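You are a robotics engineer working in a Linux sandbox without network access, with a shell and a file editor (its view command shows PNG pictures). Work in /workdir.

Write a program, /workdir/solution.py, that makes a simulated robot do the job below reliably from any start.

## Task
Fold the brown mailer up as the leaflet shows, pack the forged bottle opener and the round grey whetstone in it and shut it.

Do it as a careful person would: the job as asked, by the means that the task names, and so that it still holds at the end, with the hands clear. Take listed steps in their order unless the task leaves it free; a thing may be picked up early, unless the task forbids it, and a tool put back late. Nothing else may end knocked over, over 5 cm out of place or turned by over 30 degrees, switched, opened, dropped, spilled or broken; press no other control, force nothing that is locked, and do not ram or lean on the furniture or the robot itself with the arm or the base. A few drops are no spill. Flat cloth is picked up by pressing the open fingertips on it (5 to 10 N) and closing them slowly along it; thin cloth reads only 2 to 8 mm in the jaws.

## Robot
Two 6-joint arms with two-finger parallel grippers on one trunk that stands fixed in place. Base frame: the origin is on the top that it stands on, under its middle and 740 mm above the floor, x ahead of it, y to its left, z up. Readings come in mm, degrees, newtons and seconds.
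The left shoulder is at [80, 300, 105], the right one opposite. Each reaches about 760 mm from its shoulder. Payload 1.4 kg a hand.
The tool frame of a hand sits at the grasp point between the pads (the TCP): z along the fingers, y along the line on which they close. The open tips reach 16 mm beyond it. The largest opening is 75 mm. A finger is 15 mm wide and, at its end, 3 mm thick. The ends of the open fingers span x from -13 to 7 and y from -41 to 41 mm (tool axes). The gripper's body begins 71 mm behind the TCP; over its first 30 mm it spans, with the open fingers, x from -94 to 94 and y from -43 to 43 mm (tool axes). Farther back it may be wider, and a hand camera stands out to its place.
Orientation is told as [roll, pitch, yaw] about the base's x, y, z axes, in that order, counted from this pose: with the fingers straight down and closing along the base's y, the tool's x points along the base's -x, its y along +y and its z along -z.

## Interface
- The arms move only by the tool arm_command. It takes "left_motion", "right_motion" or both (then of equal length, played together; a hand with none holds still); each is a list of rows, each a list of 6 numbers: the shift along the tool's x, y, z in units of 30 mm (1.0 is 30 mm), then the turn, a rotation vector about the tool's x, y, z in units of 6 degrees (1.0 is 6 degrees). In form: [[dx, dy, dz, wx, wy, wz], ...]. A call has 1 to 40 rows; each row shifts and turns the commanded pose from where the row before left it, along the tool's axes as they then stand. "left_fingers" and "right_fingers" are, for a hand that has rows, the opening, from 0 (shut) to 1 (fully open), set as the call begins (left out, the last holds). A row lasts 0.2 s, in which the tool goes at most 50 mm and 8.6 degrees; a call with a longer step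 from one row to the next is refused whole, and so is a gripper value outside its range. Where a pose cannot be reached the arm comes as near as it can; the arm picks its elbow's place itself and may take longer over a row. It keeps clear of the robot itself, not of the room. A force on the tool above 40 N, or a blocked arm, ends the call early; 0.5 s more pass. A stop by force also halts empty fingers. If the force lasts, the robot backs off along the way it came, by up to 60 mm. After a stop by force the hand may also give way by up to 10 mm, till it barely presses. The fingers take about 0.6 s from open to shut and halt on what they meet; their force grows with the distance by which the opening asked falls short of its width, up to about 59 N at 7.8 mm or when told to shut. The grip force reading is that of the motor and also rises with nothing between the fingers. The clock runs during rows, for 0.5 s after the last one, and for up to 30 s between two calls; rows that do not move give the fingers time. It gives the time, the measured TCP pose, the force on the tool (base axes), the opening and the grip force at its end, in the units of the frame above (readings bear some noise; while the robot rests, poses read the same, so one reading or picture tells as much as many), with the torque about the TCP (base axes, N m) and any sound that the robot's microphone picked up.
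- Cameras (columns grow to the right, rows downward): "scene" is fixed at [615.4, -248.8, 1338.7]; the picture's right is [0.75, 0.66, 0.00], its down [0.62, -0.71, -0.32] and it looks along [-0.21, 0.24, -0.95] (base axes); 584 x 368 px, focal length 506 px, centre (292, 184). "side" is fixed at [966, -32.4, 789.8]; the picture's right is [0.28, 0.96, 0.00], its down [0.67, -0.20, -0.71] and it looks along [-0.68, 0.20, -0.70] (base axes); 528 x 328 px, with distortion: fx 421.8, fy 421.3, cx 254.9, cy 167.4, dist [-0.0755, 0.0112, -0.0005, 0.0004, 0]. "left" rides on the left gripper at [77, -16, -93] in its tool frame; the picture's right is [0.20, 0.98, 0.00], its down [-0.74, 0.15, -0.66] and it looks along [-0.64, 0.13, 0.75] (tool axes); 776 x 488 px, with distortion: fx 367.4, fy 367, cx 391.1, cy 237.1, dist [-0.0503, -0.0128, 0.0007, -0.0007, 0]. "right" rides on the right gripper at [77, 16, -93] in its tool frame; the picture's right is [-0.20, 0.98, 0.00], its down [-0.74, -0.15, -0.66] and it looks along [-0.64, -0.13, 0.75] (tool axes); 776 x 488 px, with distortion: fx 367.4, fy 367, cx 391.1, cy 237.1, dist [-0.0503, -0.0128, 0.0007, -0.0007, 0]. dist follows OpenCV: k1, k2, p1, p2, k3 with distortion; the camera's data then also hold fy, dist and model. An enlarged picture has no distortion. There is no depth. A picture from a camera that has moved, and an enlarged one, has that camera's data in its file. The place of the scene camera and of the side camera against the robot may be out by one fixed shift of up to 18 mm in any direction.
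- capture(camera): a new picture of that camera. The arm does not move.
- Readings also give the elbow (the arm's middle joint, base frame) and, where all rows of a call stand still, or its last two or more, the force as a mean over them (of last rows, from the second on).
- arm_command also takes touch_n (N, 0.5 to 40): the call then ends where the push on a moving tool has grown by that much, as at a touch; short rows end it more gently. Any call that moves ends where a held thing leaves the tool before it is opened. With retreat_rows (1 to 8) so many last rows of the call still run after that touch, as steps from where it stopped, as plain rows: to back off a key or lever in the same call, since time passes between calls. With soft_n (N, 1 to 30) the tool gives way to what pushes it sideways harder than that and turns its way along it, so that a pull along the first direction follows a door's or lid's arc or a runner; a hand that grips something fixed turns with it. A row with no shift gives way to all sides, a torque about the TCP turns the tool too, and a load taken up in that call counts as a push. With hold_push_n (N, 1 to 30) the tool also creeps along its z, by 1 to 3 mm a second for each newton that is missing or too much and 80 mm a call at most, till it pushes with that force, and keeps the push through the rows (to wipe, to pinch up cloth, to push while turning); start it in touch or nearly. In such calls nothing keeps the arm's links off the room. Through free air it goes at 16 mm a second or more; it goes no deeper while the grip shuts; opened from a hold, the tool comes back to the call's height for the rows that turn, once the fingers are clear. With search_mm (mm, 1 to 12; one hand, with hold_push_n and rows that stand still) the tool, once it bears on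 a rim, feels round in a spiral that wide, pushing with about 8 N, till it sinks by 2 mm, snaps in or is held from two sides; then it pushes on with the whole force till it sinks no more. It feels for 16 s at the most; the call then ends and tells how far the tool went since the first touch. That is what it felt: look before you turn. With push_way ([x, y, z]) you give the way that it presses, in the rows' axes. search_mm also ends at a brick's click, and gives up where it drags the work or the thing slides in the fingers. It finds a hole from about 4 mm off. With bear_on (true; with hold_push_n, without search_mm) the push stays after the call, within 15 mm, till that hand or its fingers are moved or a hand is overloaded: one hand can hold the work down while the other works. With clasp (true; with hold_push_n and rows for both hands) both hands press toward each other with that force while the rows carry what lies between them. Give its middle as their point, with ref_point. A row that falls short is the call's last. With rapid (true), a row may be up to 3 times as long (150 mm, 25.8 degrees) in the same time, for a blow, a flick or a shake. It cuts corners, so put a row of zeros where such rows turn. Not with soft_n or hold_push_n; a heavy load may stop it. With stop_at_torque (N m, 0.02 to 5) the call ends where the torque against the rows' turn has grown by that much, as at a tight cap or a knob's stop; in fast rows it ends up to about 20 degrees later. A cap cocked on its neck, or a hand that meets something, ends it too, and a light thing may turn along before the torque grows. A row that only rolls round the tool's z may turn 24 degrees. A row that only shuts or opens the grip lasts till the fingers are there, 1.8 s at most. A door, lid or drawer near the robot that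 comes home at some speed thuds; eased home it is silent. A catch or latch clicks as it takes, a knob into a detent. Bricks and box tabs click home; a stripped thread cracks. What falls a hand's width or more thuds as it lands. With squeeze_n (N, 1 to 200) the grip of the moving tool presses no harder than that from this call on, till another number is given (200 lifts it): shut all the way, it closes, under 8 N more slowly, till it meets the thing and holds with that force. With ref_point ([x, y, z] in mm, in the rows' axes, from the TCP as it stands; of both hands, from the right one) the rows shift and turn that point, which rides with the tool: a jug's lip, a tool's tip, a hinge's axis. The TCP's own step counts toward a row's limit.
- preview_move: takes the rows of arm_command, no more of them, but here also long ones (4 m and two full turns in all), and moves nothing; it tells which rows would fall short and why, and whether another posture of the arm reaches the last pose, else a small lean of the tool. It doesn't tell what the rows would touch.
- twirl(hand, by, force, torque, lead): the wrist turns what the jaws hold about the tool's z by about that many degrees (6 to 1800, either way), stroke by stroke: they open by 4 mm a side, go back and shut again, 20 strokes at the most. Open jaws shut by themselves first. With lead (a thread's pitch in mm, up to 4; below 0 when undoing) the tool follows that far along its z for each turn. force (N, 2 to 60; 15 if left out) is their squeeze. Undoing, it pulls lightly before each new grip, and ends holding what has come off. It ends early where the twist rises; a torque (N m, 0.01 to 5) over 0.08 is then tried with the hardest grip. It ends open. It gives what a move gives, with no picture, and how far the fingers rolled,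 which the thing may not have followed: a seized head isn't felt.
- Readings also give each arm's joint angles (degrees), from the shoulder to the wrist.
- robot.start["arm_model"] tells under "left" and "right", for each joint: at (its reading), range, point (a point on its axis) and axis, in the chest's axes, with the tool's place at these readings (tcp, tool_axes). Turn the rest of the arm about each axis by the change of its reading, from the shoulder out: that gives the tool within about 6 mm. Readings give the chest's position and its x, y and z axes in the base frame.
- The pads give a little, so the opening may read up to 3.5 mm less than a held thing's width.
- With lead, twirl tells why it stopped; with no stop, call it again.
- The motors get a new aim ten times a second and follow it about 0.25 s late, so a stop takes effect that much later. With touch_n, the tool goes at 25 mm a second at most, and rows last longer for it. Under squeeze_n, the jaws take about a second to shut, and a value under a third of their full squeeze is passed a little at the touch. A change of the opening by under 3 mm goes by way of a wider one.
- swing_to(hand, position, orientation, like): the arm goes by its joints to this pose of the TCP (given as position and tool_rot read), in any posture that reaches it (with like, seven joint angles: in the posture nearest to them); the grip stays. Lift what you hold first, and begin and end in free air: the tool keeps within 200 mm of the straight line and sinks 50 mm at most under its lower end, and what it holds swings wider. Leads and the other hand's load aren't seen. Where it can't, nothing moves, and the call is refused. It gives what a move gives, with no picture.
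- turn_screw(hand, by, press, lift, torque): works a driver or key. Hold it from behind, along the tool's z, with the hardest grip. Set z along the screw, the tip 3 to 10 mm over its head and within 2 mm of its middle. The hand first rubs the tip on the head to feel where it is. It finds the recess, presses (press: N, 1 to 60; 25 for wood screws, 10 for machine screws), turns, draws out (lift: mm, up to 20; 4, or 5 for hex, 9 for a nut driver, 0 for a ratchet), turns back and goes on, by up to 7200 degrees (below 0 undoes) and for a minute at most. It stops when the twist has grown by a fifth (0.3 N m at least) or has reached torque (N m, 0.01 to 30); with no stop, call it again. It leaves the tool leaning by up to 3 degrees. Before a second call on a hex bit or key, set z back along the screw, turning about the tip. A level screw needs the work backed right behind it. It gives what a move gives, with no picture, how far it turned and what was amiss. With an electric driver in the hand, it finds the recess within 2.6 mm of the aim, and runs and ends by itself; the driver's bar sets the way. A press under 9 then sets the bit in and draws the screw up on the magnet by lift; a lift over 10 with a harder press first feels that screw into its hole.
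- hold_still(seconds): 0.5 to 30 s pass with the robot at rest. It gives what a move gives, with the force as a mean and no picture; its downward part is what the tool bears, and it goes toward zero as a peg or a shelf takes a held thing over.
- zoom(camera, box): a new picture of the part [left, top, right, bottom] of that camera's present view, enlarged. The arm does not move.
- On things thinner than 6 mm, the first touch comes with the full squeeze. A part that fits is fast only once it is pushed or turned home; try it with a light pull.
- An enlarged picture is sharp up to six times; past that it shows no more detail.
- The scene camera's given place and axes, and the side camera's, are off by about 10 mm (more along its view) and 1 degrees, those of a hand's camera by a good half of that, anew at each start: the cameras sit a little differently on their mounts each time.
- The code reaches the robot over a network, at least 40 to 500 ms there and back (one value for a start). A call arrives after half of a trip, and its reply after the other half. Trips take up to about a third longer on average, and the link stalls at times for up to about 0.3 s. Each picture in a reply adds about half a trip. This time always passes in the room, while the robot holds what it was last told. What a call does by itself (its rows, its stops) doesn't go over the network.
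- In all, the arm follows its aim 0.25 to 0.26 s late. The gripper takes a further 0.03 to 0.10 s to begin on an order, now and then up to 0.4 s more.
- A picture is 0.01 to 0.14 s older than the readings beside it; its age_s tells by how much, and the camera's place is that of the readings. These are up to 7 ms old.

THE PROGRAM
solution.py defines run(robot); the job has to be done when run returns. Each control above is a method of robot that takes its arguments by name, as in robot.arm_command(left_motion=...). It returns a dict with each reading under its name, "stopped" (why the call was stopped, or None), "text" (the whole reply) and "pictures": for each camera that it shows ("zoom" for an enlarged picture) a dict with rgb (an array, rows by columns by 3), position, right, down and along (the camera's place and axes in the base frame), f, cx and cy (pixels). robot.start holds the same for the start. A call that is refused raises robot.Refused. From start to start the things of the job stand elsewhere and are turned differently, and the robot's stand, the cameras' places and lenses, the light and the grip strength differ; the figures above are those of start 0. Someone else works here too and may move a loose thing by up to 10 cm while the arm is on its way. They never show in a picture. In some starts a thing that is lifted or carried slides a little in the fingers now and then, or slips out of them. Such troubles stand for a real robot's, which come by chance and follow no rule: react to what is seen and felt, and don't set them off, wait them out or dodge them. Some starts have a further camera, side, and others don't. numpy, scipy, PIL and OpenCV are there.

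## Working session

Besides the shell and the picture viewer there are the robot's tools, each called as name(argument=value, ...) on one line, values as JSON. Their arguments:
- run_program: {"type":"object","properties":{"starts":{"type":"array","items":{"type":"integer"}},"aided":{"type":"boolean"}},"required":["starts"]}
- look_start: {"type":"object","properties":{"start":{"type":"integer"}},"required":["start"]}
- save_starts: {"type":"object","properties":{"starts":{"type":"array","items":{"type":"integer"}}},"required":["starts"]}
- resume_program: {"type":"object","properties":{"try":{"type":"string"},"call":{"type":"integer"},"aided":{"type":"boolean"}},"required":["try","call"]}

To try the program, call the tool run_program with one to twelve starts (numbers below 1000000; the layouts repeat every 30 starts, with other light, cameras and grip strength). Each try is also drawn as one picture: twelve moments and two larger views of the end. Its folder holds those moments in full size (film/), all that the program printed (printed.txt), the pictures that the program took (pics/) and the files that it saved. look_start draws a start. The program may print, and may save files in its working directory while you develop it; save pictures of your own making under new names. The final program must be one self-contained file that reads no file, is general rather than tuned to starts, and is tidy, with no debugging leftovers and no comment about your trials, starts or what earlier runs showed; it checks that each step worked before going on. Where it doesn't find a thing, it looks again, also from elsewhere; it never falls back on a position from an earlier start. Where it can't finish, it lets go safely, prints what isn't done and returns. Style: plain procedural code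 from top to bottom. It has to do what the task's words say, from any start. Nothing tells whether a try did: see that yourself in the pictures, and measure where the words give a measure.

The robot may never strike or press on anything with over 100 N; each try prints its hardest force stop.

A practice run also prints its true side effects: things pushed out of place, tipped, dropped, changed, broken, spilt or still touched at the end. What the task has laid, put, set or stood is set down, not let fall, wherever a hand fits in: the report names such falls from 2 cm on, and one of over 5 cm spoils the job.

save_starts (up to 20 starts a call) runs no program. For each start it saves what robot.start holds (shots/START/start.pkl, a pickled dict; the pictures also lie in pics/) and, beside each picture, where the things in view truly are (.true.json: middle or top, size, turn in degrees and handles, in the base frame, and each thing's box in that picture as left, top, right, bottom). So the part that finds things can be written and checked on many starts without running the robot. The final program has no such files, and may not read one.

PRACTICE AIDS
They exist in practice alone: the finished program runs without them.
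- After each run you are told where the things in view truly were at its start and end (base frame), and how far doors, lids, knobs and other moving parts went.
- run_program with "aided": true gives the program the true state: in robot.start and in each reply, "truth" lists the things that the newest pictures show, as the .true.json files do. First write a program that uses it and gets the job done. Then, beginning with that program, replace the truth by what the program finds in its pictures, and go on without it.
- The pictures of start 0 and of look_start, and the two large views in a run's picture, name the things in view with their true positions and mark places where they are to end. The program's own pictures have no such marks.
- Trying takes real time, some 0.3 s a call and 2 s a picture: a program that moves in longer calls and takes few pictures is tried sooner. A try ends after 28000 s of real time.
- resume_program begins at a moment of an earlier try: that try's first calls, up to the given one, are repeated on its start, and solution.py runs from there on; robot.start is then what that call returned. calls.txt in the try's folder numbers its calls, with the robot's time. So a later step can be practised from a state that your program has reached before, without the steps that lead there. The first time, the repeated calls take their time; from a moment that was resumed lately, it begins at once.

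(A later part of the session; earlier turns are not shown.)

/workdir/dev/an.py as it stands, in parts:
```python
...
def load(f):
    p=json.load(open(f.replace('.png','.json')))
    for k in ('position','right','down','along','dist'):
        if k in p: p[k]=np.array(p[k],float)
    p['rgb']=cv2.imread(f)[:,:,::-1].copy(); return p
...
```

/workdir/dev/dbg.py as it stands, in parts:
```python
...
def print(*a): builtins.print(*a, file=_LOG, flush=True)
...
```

```bash
cd /workdir; cat dev/vt.py dev/sheet.py; ls runs | tail -20; ls runs/044_start26 runs/044_start26/pics | head -60; cat runs/044_start26/log.txt | cut -c1-260; cat dev/sim.py
```

```text
import sys,json,re,pickle,glob,os,time
exec(open('/workdir/dev/model.py').read()+open('/workdir/dev/fit.py').read())
np.set_printoptions(precision=1,suppress=True,linewidth=200)
def load(f):
    p=json.load(open(f.replace('.png','.json')))
    for k in ('position','right','down','along','dist'):
        if k in p: p[k]=np.array(p[k],float)
    p['rgb']=cv2.imread(f)[:,:,::-1].copy(); return p
def tobox(p,c,yaw):
    B=spin((0,0,1),-yaw); return moved(p,B,-B@np.array([c[0],c[1],0.]),np.zeros(3))
def draw(r):
    im=r['camera']['rgb'][:,:,::-1].copy()
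    for u,g in zip(*r['marks']): cv2.circle(im,(int(round(u[0]*16)),int(round(u[1]*16))),20,(0,255,0) if g else (0,0,255),-1,cv2.LINE_AA,4)
    return im
def tile(ims,cols,w,out='/workdir/tmp/s.png'):
    ims=[cv2.resize(i,(w,int(w*0.63)),interpolation=cv2.INTER_AREA) for i in ims]
    while len(ims)%cols: ims.append(ims[0]*0)
    cv2.imwrite(out,np.vstack([np.hstack(ims[i:i+cols]) for i in range(0,len(ims),cols)]))
def campose(p,h):
    M=np.stack([p['right'],p['down'],p['along']],1)
    s=1 if h=='left' else -1
    K=np.array([[0.2*s,0.98,0],[-0.74,0.15*s,-0.66],[-0.64,0.13*s,0.75]]).T
    u,_,v=np.linalg.svd(M@K.T); R=u@v
    return p['position']-R@np.array([77,-16*s,-93]),R
import sys,cv2,numpy as np,glob,os
# usage: sheet.py out cols width files...
out,cols,w=sys.argv[1],int(sys.argv[2]),int(sys.argv[3])
ims=[]
for f in sys.argv[4:]:
    im=cv2.imread(f); h=int(w*0.63); im=cv2.resize(im,(w,h),interpolation=cv2.INTER_AREA if im.shape[1]>w else cv2.INTER_CUBIC)
    cv2.putText(im,os.path.basename(f)[:-4],(4,16),0,0.55,(0,255,255),2); ims.append(im)
while len(ims)%cols: ims.append(ims[0]*0)
cv2.imwrite(out,np.vstack([np.hstack(ims[i:i+cols]) for i in range(0,len(ims),cols)]))
029_start26
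029_start28
030_start17
030_start26
030_start28
030_start3
031_start26
032_start26
033_start26
034_start26
035_start26
036_start26
037_start26
038_start26
039_start26
040_start26
041_start26
042_start26
043_start26
044_start26
runs/044_start26:
calls.txt
film
film.png
fit_238.jpg
fit_248.jpg
log.pkl
log.txt
pics
printed.txt
solution.py

runs/044_start26/pics:
287_right.json
287_right.png
289_right.json
289_right.png
299_right.json
299_right.png
   look right 238 good 249 0.68 chg [-0.7  0.   0.3 -0.   0.  -1.4] box [241.8  56.2 -89.5] dq [-1.2 -0.4  1.6  1.5 -0.3  0.1] front=80(0) back=85(0)
press 0 #239 t399 R [91  0 63] w0 off [1 0 1] | box [246  60 -89] 2.0 0 top+=75 fe+=89 inner+=104 outer+=90 inner-=1 be+=89 top-=1 ~fe-=76 ~be-=77 ~outer-=2 front=82 back=85
        outer=89.7 top=74.8 inner=104.3 [-0.1, -0.3, 2.8]
press 5 #240 t400 R [91 -1 62] w0 off [ 1 -1  0] | box [246  60 -89] 2.0 0 top+=77 fe+=89 inner+=102 outer+=90 inner-=1 be+=89 top-=1 ~fe-=76 ~be-=77 ~outer-=2 front=82 back=85
        outer=89.6 top=77.3 inner=101.8 [0.5, 1.0, 5.0]
   REMARK 241 ['heard: click, click']
press 10 #241 t401 R [91 -1 61] w0 off [ 1 -1 -1] | box [246  60 -89] 2.0 0 top+=80 fe+=90 inner+=99 outer+=90 inner-=1 be+=89 top-=1 ~fe-=76 ~be-=77 ~outer-=2 front=82 back=85
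        outer=89.6 top=80.5 inner=98.7 [1.0, 0.8, 10.7]
press 15 #242 t402 R [90 -2 61] w0 off [ 0 -2 -1] | box [246  60 -89] 2.0 0 top+=80 fe+=90 inner+=99 outer+=90 inner-=1 be+=89 top-=1 ~fe-=76 ~be-=77 ~outer-=2 front=82 back=85
        outer=89.6 top=80.5 inner=98.7 [-0.2, -0.5, 13.3]
press 20 #243 t402 R [90 -2 60] w0 off [ 0 -2 -2] | box [246  60 -89] 2.0 0 top+=80 fe+=90 inner+=99 outer+=90 inner-=1 be+=89 top-=1 ~fe-=76 ~be-=77 ~outer-=2 front=82 back=85
        outer=89.6 top=80.5 inner=98.7 [0.5, -0.2, 17.3]
press 26 #244 t403 R [90 -2 59] w0 off [ 0 -2 -3] | box [246  60 -89] 2.0 0 top+=83 fe+=90 inner+=97 outer+=90 inner-=1 be+=89 top-=1 ~fe-=76 ~be-=77 ~outer-=2 front=83 back=85
        outer=89.6 top=83.2 inner=97.2 [0.6, 0.1, 21.1]
press 32 #245 t404 R [91 -4 55] w0 off [ 1 -4 -7] | box [246  60 -89] 2.0 0 top+=85 fe+=90 inner+=95 outer+=90 inner-=1 be+=89 top-=1 ~fe-=76 ~be-=77 ~outer-=2 front=83 back=85
        outer=89.6 top=85.3 inner=95.1 [0.6, -0.2, 25.6]
off #246 t406 R [92 -4 94] w0 off [ 0  0 -1] | box [246  60 -89] 2.0 0 top+=85 fe+=89 inner+=94 outer+=90 inner-=1 be+=89 top-=1 fe-=76 ~be-=77 ~outer-=2 front=83 ~back=85
        outer=89.5 top=85.1 inner=94.2 [-0.1, 1.2, -1.0]
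        outer=89.5 top=85.1 inner=94.2 [0.3, 0.2, -0.7]
   look right 248 good 250 0.60 chg [-0.2  0.  -0.3 -0.1  0.3  0. ] box [241.7  56.  -89.3] dq [-1.3 -0.4  1.6  1.5 -0.4  0. ] front=81(0) back=85(0)
later #248 t416 | box [246  60 -89] 2.0 0 top+=85 fe+=89 inner+=94 outer+=90 inner-=1 be+=89 top-=1 fe-=76 ~be-=77 ~outer-=2 front=83 ~back=85
MARK side+ 248
"""My own rough replica (measured sizes, guessed card law) for checking motions: sim.py [x y yaw] [fold=deg ...]"""
import sys,os,time,pickle,numpy as np,cv2,mujoco
from scipy.spatial.transform import Rotation as Ro
from scipy.spatial import ConvexHull
os.chdir('/workdir/tmp'); G={}
exec(compile(open(os.environ.get('SOL','/workdir/solution.py')).read(),'solution','exec'),G)
PANELS,NAMES,SIDE,FINGER,forward,inverse=[G[k] for k in('PANELS','NAMES','SIDE','FINGER','forward','inverse')]
sys.path.insert(0,'/workdir/dev'); import selfc; MARGIN=selfc.make(G)
R0=np.diag([-1.,1,-1]); MU=float(os.environ.get('MU',1.2)); KC=float(os.environ.get('KC',.7)); MT=float(os.environ.get('MT',.33))
def f(v): return ' '.join('%.6g'%x for x in np.ravel(v))
def bx(x0,x1,y0,y1,z0,z1): return np.array([(x,y,z) for x in(x0,x1) for y in(y0,y1) for z in(z0,z1)],float)
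def cyl(a,b,r,n=10):
    a,b=np.array(a,float),np.array(b,float); d=(b-a)/np.linalg.norm(b-a); u=np.cross(d,[.3,.5,.8]); u/=np.linalg.norm(u); v=np.cross(d,u)
    return np.array([p+r*(np.cos(t)*u+np.sin(t)*v) for p in(a,b) for t in np.arange(n)*2*np.pi/n])
GEO={}; assets=[]
def geom(name,P,col,extra=''):
    GEO[name]=(P,col); assets.append(f'<mesh name="{name}" vertex="{f(P/1000)}"/>'); return f'<geom name="{name}" type="mesh" mesh="{name}" {extra}/>'
def inert(m,p=(0,0,0),i=1e-3): return f'<inertial mass="{m}" pos="{f(p)}" diaginertia="{i} {i} {i}"/>'
def arm(h):
    s=SIDE[h]; c=(90,90,100) if s>0 else (110,90,70); E=f'contype="{2 if s>0 else 4}" conaffinity="{13 if s>0 else 11}" priority="1" friction="{MU} .005 .0001"'
    fl=np.radians([.33,.75,.5,.33,.5,.5])*[80,80,80,10,10,10]; dm=[5,5,5,1,1,1]
    J=lambda i,ax:f'<joint name="{h}{i}" axis="{f(ax)}" damping="{dm[i]}" frictionloss="{fl[i]}" armature="{.03 if i<3 else .005}" solreffriction=".004 1" solimpfriction=".99 .999 .001"/>'
    fo=252.24*np.array([-np.sin(np.radians(13.76)),0,np.cos(np.radians(13.76))]); fing=''
    for sd in(-1,1):
        S=G['finger_points'](0,sd); gs=''.join(geom(f'{h} finger{sd} {i}',np.r_[S[i],S[i+1]],c,E) for i in range(len(S)-1))+geom(f'{h} finger{sd} root',bx(-85,10,0,sd*26,-71,-57),c,E)
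        fing+=f'<body name="{h}f{sd}" gravcomp="1">{inert(.07,i=1e-4)}<joint name="{h}f{sd}" type="slide" axis="0 {sd} 0" range="0 .0375" damping="30" armature=".3" solreflimit=".004 1"/>{gs}</body>'
    hand=geom(h+' rail',bx(-94,10,-43,43,-92,-71),c,E)+geom(h+' motor',cyl((-44,0,-90),(-44,0,-195),30),c,E)+geom(h+' camera',bx(70,104,-16*s-17,-16*s+17,-122,-86),c,E)+geom(h+' stalk',cyl((-20,0,-122),(80,-16*s,-112),9,6),c,E)
    return f'''<body gravcomp="1" pos="{f([.06,.3*s,.105])}">{inert(.5)}{J(0,(0,0,-s))}{geom(h+' base',cyl((0,0,-100),(0,0,35),50),c,'contype="0" conaffinity="9"')}
<body gravcomp="1" pos=".02 0 0">{inert(1.4,(0,0,.13),.01)}{J(1,(0,1,0))}{geom(h+' upper',cyl((0,0,0),(0,0,290),40),(200,200,200),E)}
<body gravcomp="1" pos="0 0 .264">{inert(1,fo/2000,.006)}{J(2,(0,1,0))}{geom(h+' fore',cyl((-50,0,0),fo*1.1,33),(200,200,200),E)}
<body gravcomp="1" pos="{f(fo/1000)}">{inert(.45,(0,0,.05))}{J(3,(0,1,0))}{geom(h+' wrist',cyl((0,0,-20),(0,0,74),36),c,E)}{geom(h+' wrist motor',cyl((-100,0,74),(30,0,74),30),c,E)}
<body gravcomp="1" pos="0 0 .074">{inert(.35)}{J(4,(-s,0,0))}
<body gravcomp="1">{inert(.1)}{J(5,(0,0,-s))}<body name="{h}" gravcomp="1" pos=".0441 0 .1659">{inert(.6,(-.03,0,-.1))}{hand}{fing}</body></body></body></body></body></body></body>'''
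def panel(n,origin):
    par,(px,py),(dx,dy),out=PANELS[n]; o=np.array([px,py,1.5]) if par else np.array([0,0,1.5]); out=np.array(out,float)
    P=np.array([(x,y,z) for x,y in out for z in(0,3)])-o; a=ConvexHull(out).volume
    j=f'<joint name="{n}" axis="{dy} {-dx} 0" stiffness="{KC*hl(n)/1000}" damping="{.06*KC*hl(n)/1000}" armature="2e-5" frictionloss="{.13*KC*hl(n)/1000}" range="-12 {160 if n[-4:-1] in ("ear","ing") else 140}" solreffriction=".004 1" solimpfriction=".99 .999 .001" solreflimit=".004 1"/>' if par else '<freejoint name="box"/>'
    col=(215,165,110) if n[:3] in('bas','lid','out') else (225,140,90) if 'ear' in n or 'wing' in n else (195,170,120)
    return f'<body name="{n}" pos="{f((o-origin)/1000)}">{j}{geom(n,P,col,f"""mass="{a*8e-7}" contype="1" conaffinity="15" """)}'+''.join(panel(k,o) for k in NAMES if PANELS[k][0]==n)+'</body>'
def hl(n): return {'fro':190,'bac':190,'lid':175,'tuc':165,'out':105,'top':99,'inn':98,'win':92}[n[:3]] if 'ear' not in n else 53
THINGS=[('opener',bx(-66,66,-9,9,-8.5,8.5),(50,50,50)),('stone',cyl((0,0,-8.5),(0,0,8.5),27.5,14),(170,170,170))]
body=arm('left')+arm('right')+panel('base',np.zeros(3))+''.join(f'<body name="{n}" pos="{-.3} {.2*i-.1} .009"><freejoint name="{n}"/>{geom(n,P,c,"""mass=".1" contype="1" conaffinity="15" """)}</body>' for i,(n,P,c) in enumerate(THINGS))
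post=geom('post',cyl((10,0,4),(10,0,25),55),(60,60,90),'contype="8" conaffinity="7"')+geom('pole',cyl((10,0,25),(10,0,700),16),(60,60,90),'contype="8" conaffinity="7"')
act=''.join(f'<position name="{h}{i}" joint="{h}{i}" kp="{80 if i<3 else 10}"/>' for h in SIDE for i in range(6))+''.join(f'<position name="{h}f" joint="{h}f1" kp="30000" forcerange="-100 100"/>' for h in SIDE)
ex=''.join(f'<exclude body1="{a}" body2="{b}"/>' for t in'+-' for a,b in(('outer'+t,'inner'+t),('base','inner'+t)))
m=mujoco.MjModel.from_xml_string(f'''<mujoco><option timestep=".002" integrator="implicitfast" cone="elliptic" impratio="10"/><default><geom friction="{MT} .005 .0001" solref=".004 1" solimp=".95 .99 .001"/></default>
<asset>{''.join(assets)}</asset><worldbody><geom name="table" type="plane" size="2 2 .1" contype="8" conaffinity="7"/>{post}{body}</worldbody><contact>{ex}</contact>
<equality>{''.join(f'<joint joint1="{h}f1" joint2="{h}f-1" solref=".004 1" solimp=".99 .999 .001"/>' for h in SIDE)}</equality><actuator>{act}</actuator></mujoco>''')
d=mujoco.MjData(m); QA={h:[m.joint(f'{h}{i}').qposadr[0] for i in range(6)] for h in SIDE}; HI=[m.joint(n).qposadr[0] for n in NAMES[1:]]
FACES={}
for n,(P,c) in GEO.items():
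    H=ConvexHull(P); F={}
    for s_,e in zip(H.simplices,H.equations): F.setdefault(tuple(np.round(e,3)),set()).update(s_)
    FACES[n]=[(np.array(e[:3]),list(i)) for e,i in F.items()]
def render(eye,at,size=(400,280),span=420,label=''):
    eye,at=np.array(eye,float),np.array(at,float); a=at-eye; D=np.linalg.norm(a); a/=D; r=np.cross(a,[0,0,1]); r/=np.linalg.norm(r); M=np.stack([r,np.cross(a,r),a]); W,H=size; fo=W*D/span
    im=np.full((H,W,3),235,np.uint8); Z=np.zeros((H,W))
    for n,(P,c) in GEO.items():
        b=m.geom(n).bodyid[0]; R=d.xmat[b].reshape(3,3); Q=(P@R.T+d.xpos[b]*1000-eye)@M.T
        if Q[:,2].min()<50: continue
        U=Q[:,:2]/Q[:,2:]*fo+[W/2,H/2]
        for nn,i in FACES[n]:
            N=M@R@nn; k=N@Q[i[0]]
            if k>=0: continue
            x0,y0=np.maximum(U[i].min(0).astype(int)-1,0); x1,y1=np.minimum(U[i].max(0).astype(int)+2,[W,H])
            if x1<=x0 or y1<=y0: continue
            mk=np.zeros((y1-y0,x1-x0),np.uint8); hull=cv2.convexHull(np.round((U[i]-[x0,y0])*16).astype(np.int32)); cv2.fillConvexPoly(mk,hull,1,8,4); cv2.polylines(mk,[hull],True,2,1,8,4)
            iz=np.minimum((N[0]*(np.arange(x0,x1)-W/2)[None]/fo+N[1]*(np.arange(y0,y1)-H/2)[:,None]/fo+N[2])/k,1/Q[i,2].min())
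            ok=(mk>0)&(iz>Z[y0:y1,x0:x1]); Z[y0:y1,x0:x1][ok]=iz[ok]; sh=.65+.35*abs((R@nn)@[.3,.4,.87])
            im[y0:y1,x0:x1][ok]=(np.array(c[::-1])*sh*np.where(mk[ok]==2,.6,1)[:,None]).astype(np.uint8)
    cv2.putText(im,label,(4,16),0,.5,(0,0,200),1); return im
class Sim:
    class Refused(Exception): pass
    def __init__(s,box,folds={}):
        s.cmd={}; s.open={h:.0375 for h in SIDE}; s.sq={h:59 for h in SIDE}; f0=np.array([folds.get(n,0.) for n in NAMES[1:]]); s.rest=np.maximum(f0-7,0); s.shots=[]; s.latched={}; s.hits={}
        for h in SIDE:
            q=np.array([0,24.8,75,80,90,0.]); d.qpos[QA[h]]=np.radians(q-[0,0,0,0,90,0]); s.cmd[h]=forward(h,q)
            for sd in(1,-1): d.joint(f'{h}f{sd}').qpos=.0375
        s.q={h:d.qpos[QA[h]].copy() for h in SIDE}; d.qpos[HI]=np.radians(f0)
        d.joint('box').qpos=[box[0]/1000,box[1]/1000,.0015,np.cos(np.radians(box[2]/2)),0,0,np.sin(np.radians(box[2]/2))]; mujoco.mj_forward(m,d); s.start=s.reply()
    def folds(s): return dict(zip(NAMES[1:],np.degrees(d.qpos[HI])))
    def box(s): R=d.body('base').xmat.reshape(3,3); return np.r_[d.body('base').xpos[:2]*1000,np.degrees(np.arctan2(R[1,0],R[0,0]))],np.degrees(np.arccos(min(R[2,2],1)))
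    def reply(s):
        r={'time':d.time,'stopped':None,'text':'','pictures':{}}
        for h in SIDE:
            r[h+'_position']=d.body(h).xpos*1000; r[h+'_tool_rot']=Ro.from_matrix(d.body(h).xmat.reshape(3,3)@R0).as_euler('xyz',degrees=True)
            r[h+'_joint angles']=np.insert(np.degrees(d.qpos[QA[h]])+[0,0,0,0,90,0],2,0); r[h+'_width']=round(max(d.joint(h+'f1').qpos[0]*2000,0),1); r[h+'_grip_force']=0
        b,t=s.box(); F=s.folds()
        r['truth']=[{'name':'brown mailer','centre':[*b[:2],round(d.body('base').xpos[2]*1000)],'yaw':b[2],'tilt':round(t)}]+[{'name':k,'now':F[v]} for k,v in G['TN'].items()]
        return r
    def tick(s,goal):
        for h in SIDE:
            s.q[h]+=(goal[h]-s.q[h])*.12; i=m.actuator(h+'0').id; d.ctrl[i:i+6]=s.q[h]; a=m.actuator(h+'f'); c=d.ctrl[a.id] if d.time else .0375
            d.ctrl[a.id]=c+np.clip((s.open[h] or -.004)-c,-.0012,.0012); a.forcerange=[-2*s.sq[h],100]
        th=np.degrees(d.qpos[HI]); want=.6*th-8; s.rest=np.maximum(s.rest,want*.8); s.rest+=np.maximum(want-s.rest,0)*.02/3
        for t in'+-':
            ii=[NAMES.index(k+t)-1 for k in('outer','top','inner')]; P=d.body('inner'+t); e=d.body('base').xmat.reshape(3,3).T@(P.xpos+P.xmat.reshape(3,3)@[float(t+'.0564'),0,0]-d.body('base').xpos)*1000
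            if t not in s.latched and abs(e[0])>89 and abs(e[0])<96 and e[2]<4.5 and th[ii[2]]>40:
                s.latched[t]=ii; G['print']('   SIM click',t)
                for i in ii: m.joint(NAMES[i+1]).stiffness=5
        for ii in s.latched.values(): s.rest[ii]=90
        m.qpos_spring[HI]=np.radians(s.rest); mujoco.mj_step(m,d,10)
        for i,c in enumerate(d.contact):
            a,b=m.geom(c.geom1).name,m.geom(c.geom2).name; ra,rb=a.startswith(('left','right')),b.startswith(('left','right'))
            if ra or rb:
                if not ra: a,b=b,a
                F=np.zeros(6); mujoco.mj_contactForce(m,d,i,F)
                if F[0]>.05: k=(a,b); s.hits[k]=max(s.hits.get(k,0),F[0])
    def run(s,T):
        goal={h:np.radians(inverse(h,*s.cmd[h])[0]-[0,0,0,0,90,0]) for h in SIDE}; old=getattr(s,'goal',goal); n=int(round(T/.02))
        for i in range(n): s.tick({h:old[h]+(goal[h]-old[h])*min((i+1)/10,1) for h in SIDE})
        s.goal=goal
    def arm_command(s,**k):
        s.hits={}; s.run(.2); worst=(99,'')
        for h in SIDE:
            if h+'_fingers' in k: s.open[h]=k[h+'_fingers']*.0375
            if 'squeeze_n' in k and h+'_motion' in k: s.sq[h]=min(k['squeeze_n'],59)
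        for i in range(len(k.get('left_motion') or k['right_motion'])):
            for h in SIDE:
                if h+'_motion' in k: r=np.array(k[h+'_motion'][i]); p,R=s.cmd[h]; s.cmd[h]=(p+R@r[:3]*30,R@Ro.from_rotvec(np.radians(r[3:]*6)).as_matrix())
            s.run(.2); worst=min(worst,MARGIN(*[inverse(h,*s.cmd[h])[0] for h in SIDE]))
        if worst[0]<15: G['print']('   SIM SELF %.0f %s'%worst)
        s.run(.7 if 'squeeze_n' not in k else 2)
        bad={f'{a}/{b}':round(float(v),1) for(a,b),v in s.hits.items() if 'finger' not in a or b.startswith(('left','right','po')) or (b=='table' and a[-1]!='0') or os.environ.get('ALL')}
        if bad: G['print']('   SIM HIT',bad)
        return s.reply()
    def hold_still(s,seconds): s.run(seconds); return s.reply()
    def capture(s,camera): s.run(.2); return {'text':''}
    def shot(s,label,eye=(250,-600,450),at=(0,0,50),span=480):
        b,_=s.box(); B=G['spin']((0,0,1),b[2]); c=np.r_[b[:2],0]; s.shots.append(render(c+B@eye,c+B@at,span=span,label=str(label)))
def look(h,loose=None,**k):
    G['call']('capture',camera=h); st=G['state']; st['belief'][:3]=S.box()[0]+rng.normal(0,NOISE,3)*[1,1,.3]; F=S.folds()
    st['folds']={**st['folds'],**{n:F[n]+rng.normal(0,NOISE*2) for n in loose or {}}}; return {'good':200,'share':.8}
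if __name__=='__main__':
    a=[x for x in sys.argv[1:] if '=' not in x]; NOISE=float(os.environ.get('NOISE',0)); rng=np.random.default_rng(int(os.environ.get('SEED',0)))
    F={}
    for x in sys.argv[1:]:
        if '=' in x: k,v=x.split('='); F.update({n:float(v) for n in NAMES if n==k or n[:-1]==k.replace('_',' ') or n==k.replace('_',' ')})
    S=Sim([float(x) for x in a],F); G.update(look=look,picture=lambda c:None,find_blank=lambda *a:(S.box()[0],.8),find_mount=lambda h:True,shot=S.shot,BLOB=None,SIM=S,dump=lambda:0); t=time.time(); G['run'](S)
    print(open('log.txt').read(),'sim %.0f s, real %.0f s'%(d.time,time.time()-t))
    if S.shots:
        c=3 if len(S.shots)<=9 else 4; I=S.shots+[S.shots[0]*0]*(-len(S.shots)%c); cv2.imwrite('s.png',np.vstack([np.hstack(I[i:i+c]) for i in range(0,len(I),c)]))
```

```bash
cd /workdir; for r in 037 040 041 042 043 044; do echo $r $(ls runs/${r}_start26/pics/*.png | xargs -n1 basename | tr '\n' ' '); python3 -c "
import pickle
L=pickle.load(open('runs/${r}_start26/log.pkl','rb')); print([l[0] for l in L if l[1]=='capture'])"; done; cat runs/044_start26/pics/289_right.json | tr -d ' \n' | cut -c1-600; echo; tail -5 runs/044_start26/calls.txt | cut -c1-200
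```

```text
037 169_right.png 173_left.png 177_right.png 180_right.png 182_right.png 186_right.png 190_right.png 194_left.png 197_left.png 200_left.png 203_left.png
[139, 142, 145, 147, 150, 154, 157, 160, 162, 165]
040 209_left.png 215_right.png 230_left.png 232_left.png
[169, 175, 188, 190]
041 235_left.png 237_left.png 242_left.png 243_right.png 249_left.png 251_right.png
[192, 194, 199, 200, 206, 207]
042 256_right.png 257_left.png 259_right.png 269_right.png 270_left.png
[211, 212, 214, 223, 224]
043 272_left.png 274_right.png 276_right.png 285_right.png
[226, 228, 236]
044 287_right.png 289_right.png 299_right.png
[238, 248]
{"position":[213.7,-104.1,176.9],"right":[-0.9729,0.1802,-0.1452],"down":[0.0202,0.6912,0.7223],"along":[0.2307,0.6998,-0.6762],"f":367.4,"cx":391.1,"cy":237.1,"fy":367.0,"dist":[-0.0503,-0.0128,0.0007,-0.0007,0],"model":"radial","age_s":0.024}

244 403.0 s arm_command
245 403.8 s arm_command
246 405.8 s arm_command
247 416.4 s hold_still
248 416.4 s capture
```

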